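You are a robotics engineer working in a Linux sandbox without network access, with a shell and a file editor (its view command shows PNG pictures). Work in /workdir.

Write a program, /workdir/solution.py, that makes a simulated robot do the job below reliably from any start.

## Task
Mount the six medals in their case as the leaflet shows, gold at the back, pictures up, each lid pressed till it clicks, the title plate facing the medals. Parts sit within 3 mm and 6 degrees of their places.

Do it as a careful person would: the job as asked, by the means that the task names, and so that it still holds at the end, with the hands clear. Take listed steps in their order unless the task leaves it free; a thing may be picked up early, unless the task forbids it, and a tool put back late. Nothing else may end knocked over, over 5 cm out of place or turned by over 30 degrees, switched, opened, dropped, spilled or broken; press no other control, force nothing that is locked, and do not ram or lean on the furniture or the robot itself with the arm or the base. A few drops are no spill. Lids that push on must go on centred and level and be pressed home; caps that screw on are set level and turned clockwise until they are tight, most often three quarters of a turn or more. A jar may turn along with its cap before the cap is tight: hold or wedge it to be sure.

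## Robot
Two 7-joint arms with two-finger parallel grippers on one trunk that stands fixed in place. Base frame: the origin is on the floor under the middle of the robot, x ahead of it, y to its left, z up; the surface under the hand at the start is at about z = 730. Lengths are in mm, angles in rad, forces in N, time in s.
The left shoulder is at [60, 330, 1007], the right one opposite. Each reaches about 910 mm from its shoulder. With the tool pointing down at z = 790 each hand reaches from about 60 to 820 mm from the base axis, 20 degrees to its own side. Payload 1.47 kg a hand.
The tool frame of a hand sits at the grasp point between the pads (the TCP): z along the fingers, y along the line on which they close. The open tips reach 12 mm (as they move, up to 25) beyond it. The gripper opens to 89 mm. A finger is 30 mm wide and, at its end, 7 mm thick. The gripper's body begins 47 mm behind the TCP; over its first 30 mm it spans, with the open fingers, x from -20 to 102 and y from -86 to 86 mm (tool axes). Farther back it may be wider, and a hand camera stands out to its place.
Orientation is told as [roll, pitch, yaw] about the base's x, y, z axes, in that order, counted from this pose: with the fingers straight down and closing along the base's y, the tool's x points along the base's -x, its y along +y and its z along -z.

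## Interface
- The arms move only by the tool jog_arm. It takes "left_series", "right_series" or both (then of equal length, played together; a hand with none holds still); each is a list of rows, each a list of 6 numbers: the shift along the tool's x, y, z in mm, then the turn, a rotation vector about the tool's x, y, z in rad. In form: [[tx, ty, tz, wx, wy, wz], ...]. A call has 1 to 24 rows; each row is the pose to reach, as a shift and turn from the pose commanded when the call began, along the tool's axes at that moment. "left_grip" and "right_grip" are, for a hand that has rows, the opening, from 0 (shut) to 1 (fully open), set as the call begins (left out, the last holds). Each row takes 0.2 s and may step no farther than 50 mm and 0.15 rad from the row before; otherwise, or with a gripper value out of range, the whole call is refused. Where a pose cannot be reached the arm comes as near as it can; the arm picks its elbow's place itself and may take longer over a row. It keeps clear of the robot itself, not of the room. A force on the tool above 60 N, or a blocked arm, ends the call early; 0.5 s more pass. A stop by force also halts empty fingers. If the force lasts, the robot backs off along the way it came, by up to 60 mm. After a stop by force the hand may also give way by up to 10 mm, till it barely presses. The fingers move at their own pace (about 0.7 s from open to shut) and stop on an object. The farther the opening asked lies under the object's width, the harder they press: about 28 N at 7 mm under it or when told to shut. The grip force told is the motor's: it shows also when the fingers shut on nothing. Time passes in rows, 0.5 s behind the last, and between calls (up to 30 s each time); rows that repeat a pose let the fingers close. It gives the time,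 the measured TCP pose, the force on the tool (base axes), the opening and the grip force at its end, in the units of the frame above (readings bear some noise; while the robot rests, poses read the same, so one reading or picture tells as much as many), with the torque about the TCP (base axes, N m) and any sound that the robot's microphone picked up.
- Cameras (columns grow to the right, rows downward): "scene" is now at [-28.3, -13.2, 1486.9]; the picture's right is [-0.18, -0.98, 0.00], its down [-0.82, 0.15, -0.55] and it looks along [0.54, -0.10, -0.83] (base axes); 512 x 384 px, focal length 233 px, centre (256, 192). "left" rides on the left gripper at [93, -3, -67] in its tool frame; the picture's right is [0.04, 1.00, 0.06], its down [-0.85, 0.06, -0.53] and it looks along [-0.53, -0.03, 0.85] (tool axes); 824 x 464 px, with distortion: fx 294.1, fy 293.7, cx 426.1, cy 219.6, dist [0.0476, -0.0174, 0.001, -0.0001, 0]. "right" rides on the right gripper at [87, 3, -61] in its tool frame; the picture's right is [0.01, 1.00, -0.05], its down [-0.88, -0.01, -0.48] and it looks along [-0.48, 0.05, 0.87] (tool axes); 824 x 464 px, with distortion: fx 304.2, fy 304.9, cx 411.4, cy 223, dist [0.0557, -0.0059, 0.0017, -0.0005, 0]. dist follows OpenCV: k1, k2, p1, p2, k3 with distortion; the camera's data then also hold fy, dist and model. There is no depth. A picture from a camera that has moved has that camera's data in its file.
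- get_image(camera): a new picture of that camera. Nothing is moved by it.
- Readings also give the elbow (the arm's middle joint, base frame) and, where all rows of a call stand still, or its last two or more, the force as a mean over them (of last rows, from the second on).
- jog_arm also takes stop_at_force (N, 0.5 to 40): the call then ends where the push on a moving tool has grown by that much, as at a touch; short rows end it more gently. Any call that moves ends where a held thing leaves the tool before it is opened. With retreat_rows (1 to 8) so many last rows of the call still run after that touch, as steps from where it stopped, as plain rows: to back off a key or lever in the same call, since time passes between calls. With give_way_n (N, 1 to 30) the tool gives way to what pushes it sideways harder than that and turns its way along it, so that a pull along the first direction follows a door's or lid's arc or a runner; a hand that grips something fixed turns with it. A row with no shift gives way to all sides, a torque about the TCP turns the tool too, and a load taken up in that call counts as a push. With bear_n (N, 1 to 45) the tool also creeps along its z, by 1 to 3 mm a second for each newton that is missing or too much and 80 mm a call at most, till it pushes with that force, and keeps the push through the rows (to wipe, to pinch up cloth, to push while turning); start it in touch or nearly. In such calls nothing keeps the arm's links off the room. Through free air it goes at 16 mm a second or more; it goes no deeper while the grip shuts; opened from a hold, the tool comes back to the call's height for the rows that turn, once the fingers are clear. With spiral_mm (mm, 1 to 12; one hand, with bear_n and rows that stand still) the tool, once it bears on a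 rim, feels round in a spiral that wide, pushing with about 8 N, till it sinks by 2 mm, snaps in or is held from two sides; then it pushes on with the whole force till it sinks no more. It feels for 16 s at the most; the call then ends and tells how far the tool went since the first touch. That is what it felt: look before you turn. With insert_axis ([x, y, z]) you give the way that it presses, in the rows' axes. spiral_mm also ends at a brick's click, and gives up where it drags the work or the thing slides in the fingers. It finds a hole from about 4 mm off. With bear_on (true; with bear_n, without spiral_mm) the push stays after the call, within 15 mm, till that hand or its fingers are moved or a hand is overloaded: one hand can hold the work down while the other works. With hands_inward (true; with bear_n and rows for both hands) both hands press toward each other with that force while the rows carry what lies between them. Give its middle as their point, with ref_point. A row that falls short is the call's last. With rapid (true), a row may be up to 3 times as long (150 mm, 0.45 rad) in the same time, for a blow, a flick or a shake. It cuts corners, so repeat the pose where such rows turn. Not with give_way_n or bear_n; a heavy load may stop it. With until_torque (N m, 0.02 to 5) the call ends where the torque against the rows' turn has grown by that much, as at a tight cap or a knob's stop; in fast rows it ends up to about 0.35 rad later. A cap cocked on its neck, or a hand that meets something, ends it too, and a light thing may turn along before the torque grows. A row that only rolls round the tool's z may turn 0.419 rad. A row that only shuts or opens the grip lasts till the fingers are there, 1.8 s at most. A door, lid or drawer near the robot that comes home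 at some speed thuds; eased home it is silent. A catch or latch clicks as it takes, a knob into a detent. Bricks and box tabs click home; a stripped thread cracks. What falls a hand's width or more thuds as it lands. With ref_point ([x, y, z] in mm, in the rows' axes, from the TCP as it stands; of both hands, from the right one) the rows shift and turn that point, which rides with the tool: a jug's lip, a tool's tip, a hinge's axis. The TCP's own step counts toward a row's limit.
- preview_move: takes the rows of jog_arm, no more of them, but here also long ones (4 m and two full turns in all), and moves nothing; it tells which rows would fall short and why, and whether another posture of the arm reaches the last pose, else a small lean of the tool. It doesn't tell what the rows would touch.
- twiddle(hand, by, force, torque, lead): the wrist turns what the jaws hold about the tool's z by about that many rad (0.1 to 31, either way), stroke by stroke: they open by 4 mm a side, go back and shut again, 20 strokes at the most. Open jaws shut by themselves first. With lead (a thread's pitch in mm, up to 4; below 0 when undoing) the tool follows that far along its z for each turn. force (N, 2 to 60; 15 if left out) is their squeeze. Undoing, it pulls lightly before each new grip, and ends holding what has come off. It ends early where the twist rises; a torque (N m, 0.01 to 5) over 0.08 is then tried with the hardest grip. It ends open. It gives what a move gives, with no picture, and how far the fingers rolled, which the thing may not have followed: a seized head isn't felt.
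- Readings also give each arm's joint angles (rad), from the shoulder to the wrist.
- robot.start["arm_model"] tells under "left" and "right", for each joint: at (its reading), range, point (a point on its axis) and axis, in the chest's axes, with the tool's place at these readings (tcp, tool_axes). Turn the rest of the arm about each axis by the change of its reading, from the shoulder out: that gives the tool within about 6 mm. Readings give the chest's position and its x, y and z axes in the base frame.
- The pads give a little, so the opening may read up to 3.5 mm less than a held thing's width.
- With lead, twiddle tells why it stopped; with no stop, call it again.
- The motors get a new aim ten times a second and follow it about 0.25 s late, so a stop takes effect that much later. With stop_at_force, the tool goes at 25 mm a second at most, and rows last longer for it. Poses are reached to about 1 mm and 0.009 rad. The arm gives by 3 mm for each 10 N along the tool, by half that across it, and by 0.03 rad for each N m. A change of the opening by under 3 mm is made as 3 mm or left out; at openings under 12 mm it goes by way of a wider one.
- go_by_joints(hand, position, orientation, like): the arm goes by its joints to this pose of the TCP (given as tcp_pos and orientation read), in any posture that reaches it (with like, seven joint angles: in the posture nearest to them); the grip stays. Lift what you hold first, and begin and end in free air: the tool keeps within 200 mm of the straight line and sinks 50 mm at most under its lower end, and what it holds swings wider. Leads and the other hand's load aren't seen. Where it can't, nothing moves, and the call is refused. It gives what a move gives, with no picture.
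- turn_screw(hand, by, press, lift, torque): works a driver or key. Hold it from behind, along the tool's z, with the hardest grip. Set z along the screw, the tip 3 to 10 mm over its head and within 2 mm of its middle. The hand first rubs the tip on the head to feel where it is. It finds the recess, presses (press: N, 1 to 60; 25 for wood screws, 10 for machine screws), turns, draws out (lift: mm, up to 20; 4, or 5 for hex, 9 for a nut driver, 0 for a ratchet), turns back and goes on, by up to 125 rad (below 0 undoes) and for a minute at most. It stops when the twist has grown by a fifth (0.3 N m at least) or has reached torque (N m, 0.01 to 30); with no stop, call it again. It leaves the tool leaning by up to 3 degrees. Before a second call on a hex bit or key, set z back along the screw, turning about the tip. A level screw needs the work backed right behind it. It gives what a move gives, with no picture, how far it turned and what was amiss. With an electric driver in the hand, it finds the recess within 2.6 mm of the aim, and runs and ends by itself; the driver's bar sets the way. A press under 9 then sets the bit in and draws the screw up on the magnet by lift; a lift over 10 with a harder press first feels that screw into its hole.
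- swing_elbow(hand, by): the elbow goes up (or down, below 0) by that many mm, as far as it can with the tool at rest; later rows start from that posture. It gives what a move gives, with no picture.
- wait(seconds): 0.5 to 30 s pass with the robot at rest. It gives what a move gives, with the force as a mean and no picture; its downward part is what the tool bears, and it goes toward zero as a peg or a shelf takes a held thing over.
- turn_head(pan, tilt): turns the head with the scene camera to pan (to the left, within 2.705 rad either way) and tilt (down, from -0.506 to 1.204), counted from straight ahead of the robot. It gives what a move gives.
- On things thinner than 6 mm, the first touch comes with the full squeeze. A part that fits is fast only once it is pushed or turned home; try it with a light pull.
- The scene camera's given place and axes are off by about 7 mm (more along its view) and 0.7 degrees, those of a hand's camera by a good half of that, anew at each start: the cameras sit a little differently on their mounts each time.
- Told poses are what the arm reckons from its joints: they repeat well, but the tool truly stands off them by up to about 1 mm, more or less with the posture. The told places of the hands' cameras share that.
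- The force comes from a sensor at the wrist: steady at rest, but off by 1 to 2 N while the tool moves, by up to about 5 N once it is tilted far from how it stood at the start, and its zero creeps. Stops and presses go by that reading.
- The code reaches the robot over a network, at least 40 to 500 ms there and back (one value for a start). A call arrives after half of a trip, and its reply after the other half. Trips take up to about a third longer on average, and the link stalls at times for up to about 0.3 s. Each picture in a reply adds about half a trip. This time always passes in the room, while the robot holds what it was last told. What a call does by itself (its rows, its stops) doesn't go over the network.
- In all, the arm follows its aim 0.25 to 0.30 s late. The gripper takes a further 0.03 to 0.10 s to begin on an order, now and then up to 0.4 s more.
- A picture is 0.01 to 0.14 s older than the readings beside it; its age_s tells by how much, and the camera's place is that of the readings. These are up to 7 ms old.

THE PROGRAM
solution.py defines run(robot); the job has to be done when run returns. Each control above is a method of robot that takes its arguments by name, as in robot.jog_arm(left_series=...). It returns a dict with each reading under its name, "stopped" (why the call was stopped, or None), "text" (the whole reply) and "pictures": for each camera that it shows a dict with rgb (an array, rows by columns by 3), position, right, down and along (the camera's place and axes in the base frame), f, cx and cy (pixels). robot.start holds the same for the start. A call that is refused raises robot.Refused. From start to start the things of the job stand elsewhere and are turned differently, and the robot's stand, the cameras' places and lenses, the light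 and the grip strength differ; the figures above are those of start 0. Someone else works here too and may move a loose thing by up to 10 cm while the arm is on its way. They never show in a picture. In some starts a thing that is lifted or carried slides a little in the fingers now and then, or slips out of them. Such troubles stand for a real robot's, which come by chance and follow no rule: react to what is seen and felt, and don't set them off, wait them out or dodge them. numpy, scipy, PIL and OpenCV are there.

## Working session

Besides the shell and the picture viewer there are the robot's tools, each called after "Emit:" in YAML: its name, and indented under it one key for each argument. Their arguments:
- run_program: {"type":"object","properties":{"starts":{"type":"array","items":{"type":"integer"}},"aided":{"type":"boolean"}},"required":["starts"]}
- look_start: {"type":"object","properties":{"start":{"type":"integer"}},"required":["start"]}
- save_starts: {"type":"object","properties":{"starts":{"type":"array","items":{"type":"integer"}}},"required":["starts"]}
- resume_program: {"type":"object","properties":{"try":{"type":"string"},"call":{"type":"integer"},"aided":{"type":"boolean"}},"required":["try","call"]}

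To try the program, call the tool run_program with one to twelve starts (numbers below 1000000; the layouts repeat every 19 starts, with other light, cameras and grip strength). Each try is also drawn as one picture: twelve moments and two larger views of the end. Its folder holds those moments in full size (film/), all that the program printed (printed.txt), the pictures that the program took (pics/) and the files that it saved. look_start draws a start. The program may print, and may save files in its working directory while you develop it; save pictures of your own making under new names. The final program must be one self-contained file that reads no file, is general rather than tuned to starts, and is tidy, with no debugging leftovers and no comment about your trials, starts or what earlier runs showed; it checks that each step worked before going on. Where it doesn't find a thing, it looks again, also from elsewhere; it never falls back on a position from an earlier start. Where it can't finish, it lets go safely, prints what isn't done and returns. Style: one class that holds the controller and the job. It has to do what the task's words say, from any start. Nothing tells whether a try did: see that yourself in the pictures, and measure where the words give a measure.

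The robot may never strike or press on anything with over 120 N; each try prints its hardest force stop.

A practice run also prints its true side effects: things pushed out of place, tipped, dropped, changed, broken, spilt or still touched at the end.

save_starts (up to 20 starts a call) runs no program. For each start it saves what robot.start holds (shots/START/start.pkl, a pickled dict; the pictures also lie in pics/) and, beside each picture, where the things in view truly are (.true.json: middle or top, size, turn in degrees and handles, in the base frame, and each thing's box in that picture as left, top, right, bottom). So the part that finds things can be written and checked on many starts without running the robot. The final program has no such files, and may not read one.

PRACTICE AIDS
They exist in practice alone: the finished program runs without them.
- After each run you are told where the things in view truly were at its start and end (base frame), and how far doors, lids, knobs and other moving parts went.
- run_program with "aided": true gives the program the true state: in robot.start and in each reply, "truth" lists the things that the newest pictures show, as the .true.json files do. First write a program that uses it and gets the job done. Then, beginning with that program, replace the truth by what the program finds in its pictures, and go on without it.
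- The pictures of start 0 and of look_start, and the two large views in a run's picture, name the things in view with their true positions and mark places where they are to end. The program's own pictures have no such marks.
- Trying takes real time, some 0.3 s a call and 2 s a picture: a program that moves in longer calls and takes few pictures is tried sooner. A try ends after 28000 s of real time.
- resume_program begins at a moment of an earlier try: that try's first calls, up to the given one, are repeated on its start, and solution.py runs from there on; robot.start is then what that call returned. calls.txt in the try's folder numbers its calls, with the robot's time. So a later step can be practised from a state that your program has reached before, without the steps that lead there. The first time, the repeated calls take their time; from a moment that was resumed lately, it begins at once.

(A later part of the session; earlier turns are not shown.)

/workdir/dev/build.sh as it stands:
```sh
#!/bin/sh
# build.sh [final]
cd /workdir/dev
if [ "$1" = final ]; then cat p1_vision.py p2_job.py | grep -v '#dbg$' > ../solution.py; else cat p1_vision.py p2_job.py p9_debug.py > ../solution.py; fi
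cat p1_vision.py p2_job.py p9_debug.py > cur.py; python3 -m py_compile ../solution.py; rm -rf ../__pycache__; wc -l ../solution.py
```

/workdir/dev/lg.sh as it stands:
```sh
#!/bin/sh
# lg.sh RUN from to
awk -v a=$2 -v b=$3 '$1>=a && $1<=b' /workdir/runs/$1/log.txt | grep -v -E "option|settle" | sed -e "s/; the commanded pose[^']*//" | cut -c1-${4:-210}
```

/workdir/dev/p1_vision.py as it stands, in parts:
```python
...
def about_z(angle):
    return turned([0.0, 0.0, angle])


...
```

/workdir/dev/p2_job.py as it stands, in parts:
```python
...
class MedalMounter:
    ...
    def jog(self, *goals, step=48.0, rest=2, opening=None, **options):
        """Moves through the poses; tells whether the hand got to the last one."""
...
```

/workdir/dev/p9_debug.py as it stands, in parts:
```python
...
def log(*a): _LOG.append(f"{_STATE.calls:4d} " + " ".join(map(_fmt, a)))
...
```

```bash
cd /workdir/dev && cat > x_drop.py <<'E'

_DROPS = {"gold": 3, "silver": 3, "capsule": 1, "lid": 2}
_Base = MedalMounter
class MedalMounter(_Base):
    def insert(self, plan):
        part = self.held.part; key = (part.kind, part.size); done = vars(_STATE).setdefault("dropped", [])
        rng = vars(_STATE).setdefault("rng", np.random.default_rng(int(self.case[0] * 1000)))
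        if key in done or [k for k, _ in done].count(part.kind) >= _DROPS[part.kind]:
            return super().insert(plan)
        done.append(key)
        def move(*goals, **o):
            del self.move
            self.move(*goals[:rng.integers(2, len(goals) + 1)], rest=0)
            self.jog(rest=2, opening=self.opening + 6); self.jog(rest=3, opening=max(self.held.width - 9, 0))
            log("DROPPED", key, (self.aim[:3] - self.case[:3]) @ about_z(self.case[3]))
            raise RuntimeError("dropped")
        self.move = move
        return super().insert(plan)
    def mount_plate(self): return True
_print = print
def print(*a):
    if "Looking" not in str(a[0]): _print(*a)
E
cat p1_vision.py p2_job.py p9_debug.py x_drop.py > ../solution.py
```

```text
(no output)
```

Emit:
run_program:
  starts: [118,104,116,128,133,134,138,139]
  aided: true

```text
start 118: the program ran to its end; ended at 1406 s after 639 calls; force stops 0; side effects: none; picture: runs/015_start118/film.png
truly, at the start (base frame, mm): large capsule middle [470.0, 333.0, 753.0], turned -152.0 degrees; large gold medal middle [556.0, -172.0, 757.0], turned -94.0 degrees; large capsule middle [676.0, 358.0, 753.0], turned -21.0 degrees; large silver medal middle [515.0, 375.0, 757.0], turned 95.0 degrees; medium capsule middle [755.0, 324.0, 753.0], turned 7.0 degrees; medium gold medal middle [549.0, -91.0, 757.0], turned -98.0 degrees; medium capsule middle [629.0, 274.0, 753.0], turned -31.0 degrees; medium silver medal middle [521.0, 298.0, 757.0], turned -71.0 degrees; small capsule middle [641.0, 496.0, 753.0], turned 100.0 degrees; small gold medal middle [555.0, -252.0, 757.0], turned -88.0 degrees; small capsule middle [461.0, 475.0, 753.0], turned 163.0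 degrees; small silver medal middle [508.0, 457.0, 757.0], turned 93.0 degrees; title plate middle [516.0, 105.0, 764.0], turned 89.0 degrees; large capsule lid middle [760.0, -98.0, 751.0], turned 68.0 degrees; large capsule lid middle [635.0, -96.0, 751.0], turned 26.0 degrees; medium capsule lid middle [762.0, -247.0, 751.0], turned -132.0 degrees
truly, at the end (base frame, mm): large capsule middle [668.0, 189.0, 766.0], turned 128.0 degrees; large gold medal middle [667.0, 189.0, 768.0], turned -86.0 degrees; large capsule middle [594.0, 183.0, 766.0], turned -38.0 degrees; large silver medal middle [515.0, 375.0, 757.0], turned 95.0 degrees; medium capsule middle [599.0, 104.0, 766.0], turned -7.0 degrees; medium gold medal middle [673.0, 111.0, 768.0], turned -86.0 degrees; medium capsule middle [673.0, 110.0, 766.0], turned -87.0 degrees; medium silver medal middle [521.0, 299.0, 757.0], turned -72.0 degrees; small capsule middle [678.0, 36.0, 766.0], turned 69.0 degrees; small gold medal middle [676.0, -24.0, 760.0], turned 166.0 degrees; small capsule middle [605.0, 31.0, 766.0], turned 50.0 degrees; small silver medal middle [508.0, 457.0, 757.0], turned 93.0 degrees; title plate middle [516.0, 105.0, 764.0], turned 89.0 degrees; large capsule lid middle [760.0, -98.0, 751.0], turned 68.0 degrees; large capsule lid middle [635.0, -96.0, 751.0], turned 26.0 degrees; medium capsule lid middle [762.0, -247.0, 751.0], turned -132.0 degrees
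Not done: lid of the large gold place, lid of the medium gold place, medal of the small gold place, lid of the small gold place, medal of the large silver place, lid of the large silver place, medal of the medium silver place, lid of the medium silver place, medal of the small silver place, lid of the small silver place, title plate
calls 639 sim 1405.7 real 1845 cpu 398 {'get_image': 170.7, 'go_by_joints': 70.3, 'turn_head': 1.0, 'jog_arm': 1074.5, 'swing_elbow': 5.0}

start 104: the program ran to its end; ended at 1291 s after 654 calls; force stops 0; side effects: none; picture: runs/015_start104/film.png
truly, at the start (base frame, mm): large capsule middle [774.0, 363.0, 753.0], turned 10.0 degrees; large gold medal middle [545.0, 220.0, 758.0], turned -101.0 degrees; large capsule middle [691.0, -249.0, 753.0], turned -77.0 degrees; large silver medal middle [612.0, -325.0, 758.0], turned 75.0 degrees; medium capsule middle [484.0, 327.0, 753.0], turned -10.0 degrees; medium gold medal middle [561.0, 139.0, 758.0], turned 102.0 degrees; medium capsule middle [489.0, 160.0, 753.0], turned 60.0 degrees; medium silver medal middle [603.0, -240.0, 758.0], turned 110.0 degrees; small capsule middle [756.0, -440.0, 753.0], turned -77.0 degrees; small gold medal middle [535.0, 306.0, 758.0], turned 98.0 degrees; small capsule middle [650.0, 212.0, 753.0], turned -81.0 degrees; small silver medal middle [617.0, -409.0, 758.0], turned 85.0 degrees; title plate middle [564.0, -34.0, 765.0], turned 101.0 degrees; large capsule lid middle [800.0, -321.0, 751.0], turned 164.0 degrees; large capsule lid middle [612.0, 282.0, 751.0], turned 131.0 degrees; medium capsule lid middle [857.0, -375.0, 751.0], turned -9.0 degrees
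truly, at the end (base frame, mm): large capsule middle [712.0, 41.0, 766.0], turned -5.0 degrees; large gold medal middle [696.0, 91.0, 762.0], turned -92.0 degrees; large capsule middle [639.0, 33.0, 766.0], turned -52.0 degrees; large silver medal middle [612.0, -325.0, 758.0], turned 75.0 degrees; medium capsule middle [721.0, -39.0, 766.0], turned -17.0 degrees; medium gold medal middle [721.0, -39.0, 769.0], turned -82.0 degrees; medium capsule middle [647.0, -47.0, 766.0], turned 61.0 degrees; medium silver medal middle [603.0, -240.0, 758.0], turned 110.0 degrees; small capsule middle [730.0, -113.0, 766.0], turned -51.0 degrees; small gold medal middle [632.0, 91.0, 761.0], turned -1.0 degrees; small capsule middle [656.0, -120.0, 766.0], turned -81.0 degrees; small silver medal middle [617.0, -409.0, 758.0], turned 85.0 degrees; title plate middle [564.0, -34.0, 765.0], turned 101.0 degrees; large capsule lid middle [800.0, -321.0, 751.0], turned 164.0 degrees; large capsule lid middle [612.0, 282.0, 751.0], turned 131.0 degrees; medium capsule lid middle [857.0, -375.0, 751.0], turned -9.0 degrees
Not done: medal of the large gold place, lid of the large gold place, lid of the medium gold place, medal of the small gold place, lid of the small gold place, medal of the large silver place, lid of the large silver place, medal of the medium silver place, lid of the medium silver place, medal of the small silver place, lid of the small silver place, title plate
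calls 654 sim 1291.0 real 1710 cpu 319 {'get_image': 158.1, 'go_by_joints': 76.9, 'turn_head': 0.8, 'jog_arm': 1036.8, 'swing_elbow': 5.6}

start 116: the program ran to its end; ended at 1231 s after 673 calls; force stops 0; side effects: none; picture: runs/015_start116/film.png
truly, at the start (base frame, mm): large capsule middle [518.0, 301.0, 744.0], turned 46.0 degrees; large gold medal middle [386.0, 371.0, 749.0], turned -75.0 degrees; large capsule middle [628.0, 333.0, 744.0], turned 50.0 degrees; large silver medal middle [420.0, -161.0, 749.0], turned 59.0 degrees; medium capsule middle [616.0, 523.0, 744.0], turned -179.0 degrees; medium gold medal middle [393.0, 284.0, 749.0], turned -114.0 degrees; medium capsule middle [322.0, 438.0, 744.0], turned -176.0 degrees; medium silver medal middle [422.0, -84.0, 749.0], turned 71.0 degrees; small capsule middle [509.0, -290.0, 744.0], turned -108.0 degrees; small gold medal middle [377.0, 445.0, 749.0], turned 97.0 degrees; small capsule middle [646.0, -97.0, 744.0], turned -5.0 degrees; small silver medal middle [433.0, -239.0, 749.0], turned -93.0 degrees; title plate middle [377.0, 101.0, 755.0], turned 94.0 degrees; large capsule lid middle [611.0, -175.0, 742.0], turned -5.0 degrees; large capsule lid middle [483.0, -64.0, 742.0], turned -21.0 degrees; medium capsule lid middle [617.0, -240.0, 742.0], turned -127.0 degrees
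truly, at the end (base frame, mm): large capsule middle [535.0, 186.0, 756.0], turned 39.0 degrees; large gold medal middle [534.0, 185.0, 759.0], turned -84.0 degrees; large capsule middle [463.0, 180.0, 756.0], turned 38.0 degrees; large silver medal middle [420.0, -161.0, 749.0], turned 59.0 degrees; medium capsule middle [470.0, 104.0, 756.0], turned 149.0 degrees; medium gold medal middle [540.0, 110.0, 759.0], turned -84.0 degrees; medium capsule middle [540.0, 109.0, 756.0], turned 148.0 degrees; medium silver medal middle [422.0, -84.0, 749.0], turned 71.0 degrees; small capsule middle [475.0, 34.0, 756.0], turned -57.0 degrees; small gold medal middle [545.0, 38.0, 759.0], turned -83.0 degrees; small capsule middle [545.0, 39.0, 756.0], turned -5.0 degrees; small silver medal middle [433.0, -239.0, 749.0], turned -93.0 degrees; title plate middle [377.0, 101.0, 755.0], turned 94.0 degrees; large capsule lid middle [611.0, -175.0, 742.0], turned -5.0 degrees; large capsule lid middle [483.0, -64.0, 742.0], turned -21.0 degrees; medium capsule lid middle [617.0, -240.0, 742.0], turned -127.0 degrees
Not done: medal of the large gold place, lid of the large gold place, lid of the medium gold place, lid of the small gold place, medal of the large silver place, lid of the large silver place, medal of the medium silver place, lid of the medium silver place, medal of the small silver place, lid of the small silver place, title plate
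calls 672 sim 1231.0 real 1676 cpu 296 {'get_image': 151.2, 'go_by_joints': 51.6, 'turn_head': 0.7, 'jog_arm': 1035.4, 'swing_elbow': 4.3}

start 128: the program ran to its end; ended at 1615 s after 933 calls; force stops 0; side effects: none; picture: runs/015_start128/film.png
truly, at the start (base frame, mm): large capsule middle [591.0, 338.0, 756.0], turned 101.0 degrees; large gold medal middle [583.0, -284.0, 761.0], turned -85.0 degrees; large capsule middle [783.0, -293.0, 756.0], turned 92.0 degrees; large silver medal middle [524.0, 261.0, 761.0], turned 68.0 degrees; medium capsule middle [453.0, 301.0, 756.0], turned -51.0 degrees; medium gold medal middle [573.0, -199.0, 761.0], turned -87.0 degrees; medium capsule middle [447.0, 172.0, 752.0], turned -74.0 degrees; medium silver medal middle [532.0, 177.0, 761.0], turned -97.0 degrees; small capsule middle [719.0, -368.0, 756.0], turned -120.0 degrees; small gold medal middle [596.0, -369.0, 761.0], turned 81.0 degrees; small silver medal middle [508.0, 341.0, 761.0], turned 116.0 degrees; title plate middle [511.0, -29.0, 767.0], turned 106.0 degrees; large capsule lid middle [601.0, 224.0, 754.0], turned 87.0 degrees; large capsule lid middle [682.0, -215.0, 754.0], turned 171.0 degrees; medium capsule lid middle [845.0, -341.0, 754.0], turned 34.0 degrees; medium capsule lid middle [694.0, -286.0, 754.0], turned -179.0 degrees
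truly, at the end (base frame, mm): large capsule middle [678.0, 84.0, 769.0], turned 89.0 degrees; large gold medal middle [678.0, 84.0, 771.0], turned -83.0 degrees; large capsule middle [606.0, 73.0, 769.0], turned 116.0 degrees; large silver medal middle [607.0, 74.0, 771.0], turned -81.0 degrees; medium capsule middle [690.0, 5.0, 769.0], turned -55.0 degrees; medium gold medal middle [691.0, 5.0, 771.0], turned -80.0 degrees; medium capsule middle [617.0, -6.0, 769.0], turned -70.0 degrees; medium silver medal middle [617.0, -6.0, 771.0], turned -81.0 degrees; small capsule middle [701.0, -67.0, 769.0], turned -46.0 degrees; small gold medal middle [701.0, -67.0, 771.0], turned -82.0 degrees; small capsule middle [629.0, -77.0, 769.0], turned -88.0 degrees; small silver medal middle [629.0, -77.0, 771.0], turned -82.0 degrees; title plate middle [512.0, -29.0, 767.0], turned 106.0 degrees; large capsule lid middle [678.0, 84.0, 774.0], turned 85.0 degrees; large capsule lid middle [606.0, 73.0, 774.0], turned -161.0 degrees; medium capsule lid middle [690.0, 5.0, 774.0], turned 59.0 degrees
Not done: title plate
calls 933 sim 1615.1 real 2203 cpu 143 {'get_image': 195.9, 'go_by_joints': 63.0, 'turn_head': 0.9, 'jog_arm': 1716.2, 'swing_elbow': 5.4}

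start 133: the program ran to its end; ended at 1731 s after 798 calls; force stops 0; side effects: none; picture: runs/015_start133/film.png
truly, at the start (base frame, mm): large capsule middle [467.0, -360.0, 748.0], turned 175.0 degrees; large gold medal middle [406.0, 135.0, 753.0], turned -58.0 degrees; large capsule middle [590.0, 24.0, 748.0], turned 124.0 degrees; large silver medal middle [373.0, -416.0, 753.0], turned -72.0 degrees; medium capsule middle [610.0, -523.0, 748.0], turned -28.0 degrees; medium gold medal middle [380.0, -339.0, 753.0], turned 81.0 degrees; medium capsule middle [475.0, -438.0, 748.0], turned 34.0 degrees; medium silver medal middle [402.0, 54.0, 753.0], turned -79.0 degrees; small capsule middle [608.0, 236.0, 748.0], turned -68.0 degrees; small gold medal middle [372.0, -501.0, 753.0], turned 63.0 degrees; small capsule middle [457.0, -511.0, 748.0], turned 78.0 degrees; small silver medal middle [409.0, 215.0, 753.0], turned 74.0 degrees; title plate middle [337.0, -153.0, 759.0], turned 69.0 degrees; large capsule lid middle [557.0, -447.0, 746.0], turned -101.0 degrees; large capsule lid middle [473.0, 170.0, 746.0], turned -120.0 degrees; medium capsule lid middle [639.0, 182.0, 746.0], turned 161.0 degrees
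truly, at the end (base frame, mm): large capsule middle [536.0, -75.0, 761.0], turned -165.0 degrees; large gold medal middle [536.0, -75.0, 763.0], turned -91.0 degrees; large capsule middle [461.0, -71.0, 761.0], turned 121.0 degrees; large silver medal middle [461.0, -70.0, 763.0], turned -97.0 degrees; medium capsule middle [458.0, -150.0, 761.0], turned 7.0 degrees; medium gold medal middle [530.0, -153.0, 763.0], turned -93.0 degrees; medium capsule middle [531.0, -153.0, 761.0], turned 64.0 degrees; medium silver medal middle [458.0, -150.0, 763.0], turned -93.0 degrees; small capsule middle [527.0, -227.0, 761.0], turned -122.0 degrees; small gold medal middle [527.0, -228.0, 763.0], turned -92.0 degrees; small capsule middle [454.0, -223.0, 761.0], turned 120.0 degrees; small silver medal middle [497.0, -98.0, 761.0], turned -93.0 degrees; title plate middle [337.0, -153.0, 759.0], turned 69.0 degrees; large capsule lid middle [557.0, -447.0, 746.0], turned -101.0 degrees; large capsule lid middle [473.0, 170.0, 746.0], turned -120.0 degrees; medium capsule lid middle [639.0, 182.0, 746.0], turned 161.0 degrees
Not done: lid of the large gold place, lid of the medium gold place, lid of the small gold place, lid of the large silver place, lid of the medium silver place, medal of the small silver place, lid of the small silver place, title plate
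calls 798 sim 1730.8 real 2160 cpu 236 {'get_image': 231.7, 'go_by_joints': 94.1, 'turn_head': 1.0, 'jog_arm': 1523.7, 'swing_elbow': 5.4}

start 134: the program ran to its end; ended at 2685 s after 1669 calls; force stops 0; side effects: none; picture: runs/015_start134/film.png
truly, at the start (base frame, mm): large capsule middle [546.0, 172.0, 748.0], turned -21.0 degrees; large gold medal middle [429.0, -294.0, 752.0], turned -88.0 degrees; large capsule middle [364.0, 247.0, 744.0], turned 159.0 degrees; large silver medal middle [449.0, 270.0, 752.0], turned 87.0 degrees; medium capsule middle [680.0, 236.0, 748.0], turned -62.0 degrees; medium gold medal middle [435.0, -209.0, 752.0], turned -92.0 degrees; medium capsule middle [385.0, 148.0, 748.0], turned 149.0 degrees; medium silver medal middle [453.0, 181.0, 752.0], turned -76.0 degrees; small capsule middle [528.0, 373.0, 748.0], turned 155.0 degrees; small gold medal middle [428.0, -374.0, 752.0], turned 82.0 degrees; small capsule middle [517.0, -392.0, 748.0], turned -46.0 degrees; small silver medal middle [452.0, 348.0, 752.0], turned -90.0 degrees; title plate middle [412.0, -10.0, 759.0], turned 88.0 degrees; large capsule lid middle [626.0, -251.0, 746.0], turned 97.0 degrees; large capsule lid middle [499.0, -200.0, 746.0], turned -62.0 degrees; medium capsule lid middle [669.0, -335.0, 746.0], turned -178.0 degrees
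truly, at the end (base frame, mm): large capsule middle [588.0, 60.0, 761.0], turned -11.0 degrees; large gold medal middle [589.0, 60.0, 763.0], turned -78.0 degrees; large capsule middle [513.0, 63.0, 761.0], turned 155.0 degrees; large silver medal middle [513.0, 64.0, 763.0], turned -93.0 degrees; medium capsule middle [585.0, -21.0, 761.0], turned -77.0 degrees; medium gold medal middle [585.0, -20.0, 763.0], turned -98.0 degrees; medium capsule middle [511.0, -18.0, 761.0], turned 143.0 degrees; medium silver medal middle [510.0, -17.0, 763.0], turned -95.0 degrees; small capsule middle [507.0, -91.0, 761.0], turned 128.0 degrees; small gold medal middle [580.0, -94.0, 763.0], turned -94.0 degrees; small capsule middle [580.0, -95.0, 761.0], turned -22.0 degrees; small silver medal middle [507.0, -92.0, 763.0], turned -92.0 degrees; title plate middle [412.0, -10.0, 759.0], turned 88.0 degrees; large capsule lid middle [639.0, -240.0, 746.0], turned 91.0 degrees; large capsule lid middle [578.0, 28.0, 768.0], turned -47.0 degrees; medium capsule lid middle [669.0, -335.0, 746.0], turned -178.0 degrees
Not done: lid of the large gold place, lid of the medium gold place, lid of the large silver place, lid of the medium silver place, lid of the small silver place, title plate
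calls 1669 sim 2684.6 real 4150 cpu 198 {'get_image': 311.8, 'go_by_joints': 73.4, 'turn_head': 0.7, 'jog_arm': 3489.4, 'swing_elbow': 5.5}

start 138: the program ran to its end; ended at 1082 s after 545 calls; force stops 0; side effects: none; picture: runs/015_start138/film.png
truly, at the start (base frame, mm): large capsule middle [409.0, 243.0, 740.0], turned 10.0 degrees; large gold medal middle [457.0, -294.0, 745.0], turned -119.0 degrees; large capsule middle [426.0, 356.0, 740.0], turned 172.0 degrees; large silver medal middle [476.0, 251.0, 745.0], turned -97.0 degrees; medium capsule middle [699.0, 125.0, 740.0], turned -16.0 degrees; medium gold medal middle [461.0, -212.0, 745.0], turned 90.0 degrees; medium capsule middle [516.0, -328.0, 740.0], turned 15.0 degrees; medium silver medal middle [476.0, 167.0, 745.0], turned 68.0 degrees; small capsule middle [647.0, 367.0, 740.0], turned -27.0 degrees; small gold medal middle [448.0, -370.0, 745.0], turned -102.0 degrees; small capsule middle [413.0, 136.0, 740.0], turned -95.0 degrees; small silver medal middle [482.0, 328.0, 745.0], turned 116.0 degrees; title plate middle [452.0, -21.0, 751.0], turned 88.0 degrees; large capsule lid middle [703.0, -301.0, 738.0], turned -98.0 degrees; large capsule lid middle [518.0, -211.0, 738.0], turned -57.0 degrees; medium capsule lid middle [579.0, -377.0, 738.0], turned -44.0 degrees
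truly, at the end (base frame, mm): large capsule middle [608.0, 45.0, 753.0], turned 3.0 degrees; large gold medal middle [608.0, 45.0, 755.0], turned -91.0 degrees; large capsule middle [536.0, 48.0, 753.0], turned 146.0 degrees; large silver medal middle [476.0, 251.0, 745.0], turned -97.0 degrees; medium capsule middle [532.0, -30.0, 753.0], turned -18.0 degrees; medium gold medal middle [605.0, -32.0, 755.0], turned -92.0 degrees; medium capsule middle [604.0, -32.0, 753.0], turned 30.0 degrees; medium silver medal middle [476.0, 168.0, 745.0], turned 68.0 degrees; small capsule middle [529.0, -101.0, 753.0], turned -65.0 degrees; small gold medal middle [679.0, -287.0, 747.0], turned 155.0 degrees; small capsule middle [601.0, -104.0, 753.0], turned -97.0 degrees; small silver medal middle [482.0, 328.0, 745.0], turned 116.0 degrees; title plate middle [452.0, -21.0, 751.0], turned 88.0 degrees; large capsule lid middle [712.0, -304.0, 736.0], turned -102.0 degrees; large capsule lid middle [517.0, -211.0, 738.0], turned -57.0 degrees; medium capsule lid middle [579.0, -377.0, 738.0], turned -44.0 degrees
Not done: lid of the large gold place, lid of the medium gold place, medal of the small gold place, lid of the small gold place, medal of the large silver place, lid of the large silver place, medal of the medium silver place, lid of the medium silver place, medal of the small silver place, lid of the small silver place, title plate
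calls 545 sim 1081.7 real 1477 cpu 334 {'get_image': 128.6, 'go_by_joints': 43.3, 'turn_head': 0.7, 'jog_arm': 862.1, 'swing_elbow': 3.8}

start 139: the program ran to its end; ended at 2110 s after 1202 calls; force stops 0; side effects: none; picture: runs/015_start139/film.png
truly, at the start (base frame, mm): large capsule middle [437.0, 168.0, 756.0], turned 60.0 degrees; large gold medal middle [510.0, -262.0, 760.0], turned -95.0 degrees; large capsule middle [772.0, 353.0, 751.0], turned 132.0 degrees; large silver medal middle [508.0, 271.0, 760.0], turned -72.0 degrees; medium capsule middle [647.0, 334.0, 756.0], turned 65.0 degrees; medium gold medal middle [500.0, -181.0, 760.0], turned -111.0 degrees; medium capsule middle [438.0, 248.0, 756.0], turned -85.0 degrees; medium silver medal middle [503.0, 192.0, 760.0], turned -114.0 degrees; small capsule middle [557.0, 212.0, 756.0], turned 69.0 degrees; small gold medal middle [502.0, -341.0, 760.0], turned 76.0 degrees; small capsule middle [687.0, -185.0, 756.0], turned 165.0 degrees; small silver medal middle [511.0, 347.0, 760.0], turned 75.0 degrees; title plate middle [462.0, 27.0, 767.0], turned 93.0 degrees; large capsule lid middle [666.0, -252.0, 754.0], turned 170.0 degrees; large capsule lid middle [616.0, -206.0, 754.0], turned 102.0 degrees; medium capsule lid middle [684.0, -330.0, 754.0], turned -165.0 degrees
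truly, at the end (base frame, mm): large capsule middle [642.0, 74.0, 768.0], turned 58.0 degrees; large gold medal middle [642.0, 75.0, 770.0], turned -91.0 degrees; large capsule middle [571.0, 74.0, 768.0], turned -35.0 degrees; large silver medal middle [572.0, 75.0, 770.0], turned -89.0 degrees; medium capsule middle [642.0, -2.0, 768.0], turned 45.0 degrees; medium gold medal middle [642.0, -2.0, 770.0], turned -90.0 degrees; medium capsule middle [571.0, -1.0, 768.0], turned -92.0 degrees; medium silver medal middle [570.0, -1.0, 770.0], turned -90.0 degrees; small capsule middle [571.0, -72.0, 768.0], turned 64.0 degrees; small gold medal middle [641.0, -72.0, 770.0], turned -93.0 degrees; small capsule middle [641.0, -73.0, 768.0], turned 172.0 degrees; small silver medal middle [571.0, -72.0, 770.0], turned -91.0 degrees; title plate middle [463.0, 27.0, 767.0], turned 93.0 degrees; large capsule lid middle [642.0, 74.0, 773.0], turned -179.0 degrees; large capsule lid middle [571.0, 74.0, 773.0], turned -63.0 degrees; medium capsule lid middle [571.0, -1.0, 773.0], turned -146.0 degrees
Not done: lid of the small silver place, title plate
calls 1202 sim 2109.7 real 2788 cpu 229 {'get_image': 230.8, 'go_by_joints': 71.7, 'turn_head': 0.7, 'jog_arm': 2190.6, 'swing_elbow': 5.8}
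```

```bash
cd /workdir/dev && ./build.sh
cat > dr.py <<'E'
"""dr.py RUN: each injected drop and what followed"""
import glob,re,sys
for f in sorted(glob.glob(f'/workdir/runs/{sys.argv[1]}_*/log.txt')):
    L=open(f).readlines(); print(f.split('/')[3])
    for i,l in enumerate(L):
        if 'DROPPED' in l:
            k,s=re.search(r'\((\w+) (\d)',l).groups(); ev=[]; cur=None
            for m in L[i+1:]:
                w=m.split()
                if len(w)<3: continue
                if w[1]=='inspect':
                    a=(w[2],w[3])==(k,s); b=f'kind={k} size={s}' in m; cur=a or b
                    if cur: ev.append('i' if a and b else 'i>' + ''.join(re.findall(r'kind=(\w)\w+ size=(\d)',m)[0] if 'kind' in m else '-') if a else '>i')
                elif cur and w[1]=='pick': ev.append('P' if '(' in m else 'S')
                elif cur and w[1]=='TROUBLE': ev.append('!'+''.join(x[0] for x in w[2:9])); cur=False
                elif cur and w[1]=='seated?':
                    ev.append('seat'); cur=False
                    if k in('gold','silver'): break
            print('  ',l.split()[0],k,s,[round(float(x)) for x in re.findall(r'-?\d+\.\d+',l)[:2]],' '.join(ev)[:150])
E
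python3 dr.py 015
```

```text
1678 ../solution.py
015_start104
   99 capsule 0 [-12, -78] i P seat i P seat
   288 gold 1 [-73, 166] i S i P seat
   350 gold 0 [25, 131] i>l2 !apwnwih i>l2 !apwnwih i>- !apwnwih i>- !apwnwih i>- !apwnwih i>l2 i>- !apwnwih i>l2 !apwnwih
   409 gold 2 [-49, 136] 
015_start116
   101 capsule 0 [24, 99] i P seat i P seat >i !apwnwih >i !apwnwih >i !apwnwih
   260 gold 1 [-11, 43] i S !tfdngho i S !tfdngho i S !tfdncdb i S !tfdngho i P !tfdncdb i S !tfdncdb i P !tfdncdb i S !tfdngho i S !tfdncdb i S !tfdncdb i S i P seat
   304 gold 0 [24, 99] i>c0 !apwnwih i>c0 !apwnwih i>c0 !apwnwih
   328 gold 2 [-33, 172] i P seat
015_start118
   101 capsule 0 [-115, 206] i P seat >i S i P seat >i !apwnwih
   264 gold 1 [-11, -104] i P seat
   311 gold 0 [-11, -130] i S i P seat
   385 gold 2 [28, -104] i>- !apwnwih
015_start128
   99 capsule 2 [23, -156] i P seat i>l2 !apwnwih i P seat
   274 gold 1 [-11, -103] i S i P seat
   335 gold 0 [-63, -202] i S i P seat
   396 gold 2 [-105, -341] i S !apwoor i P seat
   472 silver 1 [-12, 16] i P !tfdncdb i P !tfdncdb i P !tfdncdb i S !tfdncdb i S i P seat
   514 silver 0 [-66, 167] i P seat
   558 silver 2 [-72, 256] i P seat
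   697 lid 0 [-8, 177] i P seat i P seat
   748 lid 2 [-12, 76] i S i P seat i P seat
015_start133
   99 capsule 0 [-11, 29] i P seat i P seat
   242 gold 1 [-76, -171] i P seat
   286 gold 2 [-12, -191] i P seat
   331 gold 0 [25, 75] 
   349 silver 1 [-94, 184] i S i P seat
   415 silver 2 [-11, 50] i P !tfdncdb i P !tfdncdb i S !tfdncdb i P !tfdncdb i S !tfdncdb i S !tfdncdb i P !tfdncdb i S !tfdncdb i S !tfdncdb i S !tfdncdb i S !tfdncdb i S !tf
   463 silver 0 [-68, -207] i P seat
015_start134
   99 capsule 2 [8, -213] i P seat i P seat
   261 gold 1 [25, -4] 
   279 gold 0 [-12, 29] i P !tfdngho i P !tfdngho i P !tfdngho i P seat
   323 gold 2 [-33, -228] i P seat
   427 silver 1 [-87, 177] i P seat
   470 silver 0 [-55, 144] i S i P seat
   531 silver 2 [-12, 50] i S !tfdncdb i S i P seat
   610 lid 2 [-12, 104] i P !tfdncdb i P seat
   655 lid 0 [7, 66] i P !iis i P !iis i P !iis i P !iis i P !iis i P !iis i P !iis i P !iis i P !iis i P !iis i P !iis i P !iis i P !iio i P !iis i P !iis i P !iis i P !i
015_start138
   99 capsule 1 [-46, -278] i P seat i P seat >i !apwnwih >i !apwnwih
   241 gold 1 [-88, -176] i S !apwnlwi i S i P seat
   282 gold 0 [25, 73] 
   300 gold 2 [-23, -200] 
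015_start139
   99 capsule 2 [24, -100] i P seat i P seat
   263 gold 1 [-53, -149] i S i P seat
   324 gold 0 [-59, -195] i S i P seat
   386 gold 2 [-75, -283] i P seat
   432 silver 1 [-53, 151] i S i P seat
   493 silver 0 [-47, 99] i S i P seat
   554 silver 2 [-103, 333] i S !tfdngho i S !tfdngho i S !tfdngho i S !tfdngho i S !tfdngho i S i P seat
   718 lid 2 [-11, 125] i>- !apwnwih i P seat i S !apwnlwi i S !apwnlwi i S i S i S i S !apwnlwi i S !apwnlwi i S !apwnlwi i S i S i S !apwnlwi i S i S i S i S
   757 lid 0 [-11, -125] i S i P seat i P seat
```

```bash
cd /workdir/dev && F='s/radius=[0-9.]* //; s/tone=.*//; s/ \[-?[0-9.]+, .*\]$//'; ./lg.sh 015_start134 655 712 260 | grep -E "inspect|pick|TROU|held|TRUE|landed|felt|Error|gripped" | sed -E "$F" | cut -c1-180; echo;  ./lg.sh 015_start139 718 735 260 | grep -E "inspect|TRUE|disc" | sed -E "$F" | cut -c1-180; ./lg.sh 015_start139 870 960 260 | grep -E "inspect|pick|TROU|held|TRUE|landed|felt|Error|gripped" | sed -E "$F" | cut -c1-180 | tail -22
```

```text
 655 TROUBLE dropped 
 668 inspect lid 2 [674.93 -191.78 745.72] -> {kind=lid size=2 centre=[675.84 -191.68 744.45] slant=[-0.00 0.01] turn=0.00 score=0.96 
 671 pick right [675.84 -191.68 764.89 -0.109 0.000 0.000] pitch -0.00 yaw -0.04 cost 0.17 0.14 (gold 2) shift [0.34 0.09 0.20] 0.93
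 673   felt 0.30 0.00 0.73 1162.00
 675   gripped -0.60 26.60 [-0.60 0.00 0.30] [-0.29 -0.06 -0.06]
 678   held [0.71 0.24 -0.13] [0.00 0.00 0.04] 0.92
 680   landed lid (gold 2) [-0.53 -0.17 3.04] tips -3.27 [-0.50 0.00 0.80]
 692 inspect lid 0 [625.79 -251.76 745.71] -> {kind=lid size=0 centre=[626.64 -251.79 744.79] slant=[-0.00 -0.00] turn=0.00 score=0.96 
 695 pick right [626.64 -251.79 763.19 -0.193 0.000 0.000] pitch -0.00 yaw -0.04 cost 0.05 0.00 (gold 0) shift [-0.11 0.37 0.19] 0.93
 697   felt -0.13 0.00 0.23 1207.00
 699   gripped 0.02 23.00 [-0.10 0.00 1.20] [-0.00 0.48 0.23]
 700       TRUE large capsule lid [626.0, -250.0, 773.0] 97.00 0
 701       TRUE large capsule lid [588.0, 60.0, 789.0] 106.00 0
 702   held [0.16 0.23 -0.16] [0.00 -0.00 0.04] 0.92
 703       TRUE large capsule lid [586.0, 59.0, 779.0] 106.00 0
 703   landed lid (gold 0) [-0.33 0.33 -8.66] tips 8.44 [-0.40 0.00 0.80]
 704   landed lid (gold 0) [-1.43 -0.46 -8.36] tips 8.08 [-0.80 0.20 0.70]
 706   held [0.16 -0.03 -0.33] [0.00 0.01 0.04] 0.93
 707       TRUE large capsule lid [566.0, 45.0, 769.0] -59.00 7
 707   landed lid (gold 0) [-0.86 -1.33 -8.52] tips 8.00 [-0.30 -0.10 0.60]
 708   landed lid (gold 0) [-1.26 -1.53 -8.32] tips 7.80 [-0.70 0.10 0.90]
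 710   held [-0.08 0.02 -0.19] [-0.01 0.03 0.04] 0.93
 711   landed lid (gold 0) [-0.20 0.09 -8.35] tips 7.64 [-0.70 0.00 0.60]
 712   landed lid (gold 0) [-0.90 -0.31 -8.25] tips 7.54 [-0.70 0.00 0.60]

 727  disc [570.86 75.84 773.94] 26.94 0.98 (capsule 0 0.84) -38.84
 727  disc [570.86 0.84 773.94] 24.05 0.98 (capsule 1 0.76) -39.22
 727  disc [603.86 163.84 757.30] 21.16 0.98 (lid 2 0.62) 46.00
 727  disc [641.86 75.84 773.94] 27.90 0.98 (capsule 0 0.71) -41.81
 727  disc [638.86 0.84 773.94] 24.05 0.98 (capsule 1 0.68) -65.94
 727  disc [507.86 186.84 757.30] 13.47 0.78 None 68.51
 727  disc [507.86 265.84 757.30] 13.47 0.68 None 147.51
 731 inspect lid 2 [563.95 323.62 754.27] -> None
 873       TRUE medium capsule lid [684.0, -330.0, 781.0] -165.00 0
 874       TRUE medium capsule lid [570.0, -2.0, 795.0] -146.00 0
 875   held [0.36 0.27 -0.03] [0.00 -0.00 0.01] 0.92
 876       TRUE medium capsule lid [571.0, -1.0, 781.0] -146.00 0
 877       TRUE medium capsule lid [572.0, -1.0, 775.0] -146.00 0
 877   landed lid (silver 1) [-0.19 -0.15 2.99] tips -3.12 [0.10 1.70 0.10]
 885       TRUE medium capsule [572.0, -1.0, 767.0] -92.00 0
 890 inspect lid 2 [623.20 -346.90 754.59] -> {kind=lid size=2 centre=[623.76 -347.02 753.55] slant=[0.01 0.01] turn=0.00 score=0.96 
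 893 pick right [623.76 -347.02 774.32 -0.360 0.000 0.000] pitch -0.00 yaw -0.01 cost 0.11 0.00 (gold 2) shift [0.10 -0.14 -0.02] 0.97
 895   felt -0.25 0.00 -0.07 1209.00
 897   gripped -0.14 20.80 [0.20 0.20 0.90] [0.19 -0.42 0.29]
 900   held [0.63 0.26 -0.08] [0.00 -0.00 0.01] 0.93
 902   landed lid (gold 2) [-0.05 -0.53 2.94] tips -3.04 [0.20 1.20 0.60]
 910       TRUE small capsule [643.0, -72.0, 767.0] 172.00 0
 917 inspect lid 2 [603.08 163.57 756.27] -> {kind=lid size=2 centre=[606.72 166.41 751.01] slant=[0.05 -0.22] turn=0.00 score=0.58 
 922 pick left [602.34 165.53 770.26 0.199 -0.228 0.000] pitch 0.00 yaw 0.14 cost 0.61 0.03 [589.35 170.43 774.11] shift [1.32 0.70 0.02] 0.37
 922 TROUBLE a part was no longer where it had been 
 935 inspect lid 2 [606.72 166.41 751.01] -> {kind=lid size=2 centre=[607.19 167.24 749.94] slant=[0.14 -0.20] turn=0.00 score=0.59 
 940 pick left [603.27 164.56 769.12 0.601 -0.243 0.000] pitch 0.00 yaw 0.15 cost 1.82 1.06 [589.35 170.43 773.18] shift [2.52 2.68 0.02] 0.40
 940 TROUBLE a part was no longer where it had been 
 953 inspect lid 2 [607.19 167.24 749.94] -> {kind=lid size=2 centre=[606.23 166.38 749.14] slant=[0.00 0.00] turn=0.00 score=0.66 
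 958 pick left [606.14 159.36 769.54 1.559 0.079 0.000] pitch 0.08 yaw 0.15 cost 2902.81 2901.81 [594.41 169.41 774.42] shift [-0.16 -0.36 0.01] 0.52
```

```bash
cd /workdir && ls && ls dev && wc -l dev/p1_vision.py dev/p2_job.py dev/p9_debug.py
```

```text
dev
pics
runs
shots
solution.py
start0
ba.py
base.py
build.sh
cal_005_start1.pkl
cal_005_start16.pkl
cal_005_start9.pkl
cur.py
dims.py
dr.py
ed.py
faces.pkl
geo.py
ident.pkl
kin.py
kv.py
lay.py
lg.sh
m.png
m1.png
mont.py
p1_v008.bak
p1_v009.bak
p1_v010.bak
p1_v011.bak
p1_v012.bak
p1_vision.py
p2_job.py
p2_v008.bak
p2_v009.bak
p2_v010.bak
p2_v011.bak
p2_v012.bak
p9_debug.py
pictures.txt
pv.py
st.py
t1.py
t10.py
t11.py
t12.py
t13.py
t14.py
t15.py
t16.py
t17.py
t18.py
t19.py
t2.py
t20.py
t21.pkl
t21.py
t22.py
t23.py
t24.py
t25.py
t26.py
t27.py
t28.py
t29.py
t3.py
t30.py
t31.py
t32.py
t33.py
t34.py
t35.py
t36.py
t37.py
t4.py
t5.py
t6.py
t7.py
t8.py
t9.py
truth.py
x_cal.py
x_drop.py
x_press.py
zoom.py
  765 dev/p1_vision.py
  866 dev/p2_job.py
   47 dev/p9_debug.py
 1678 total
```

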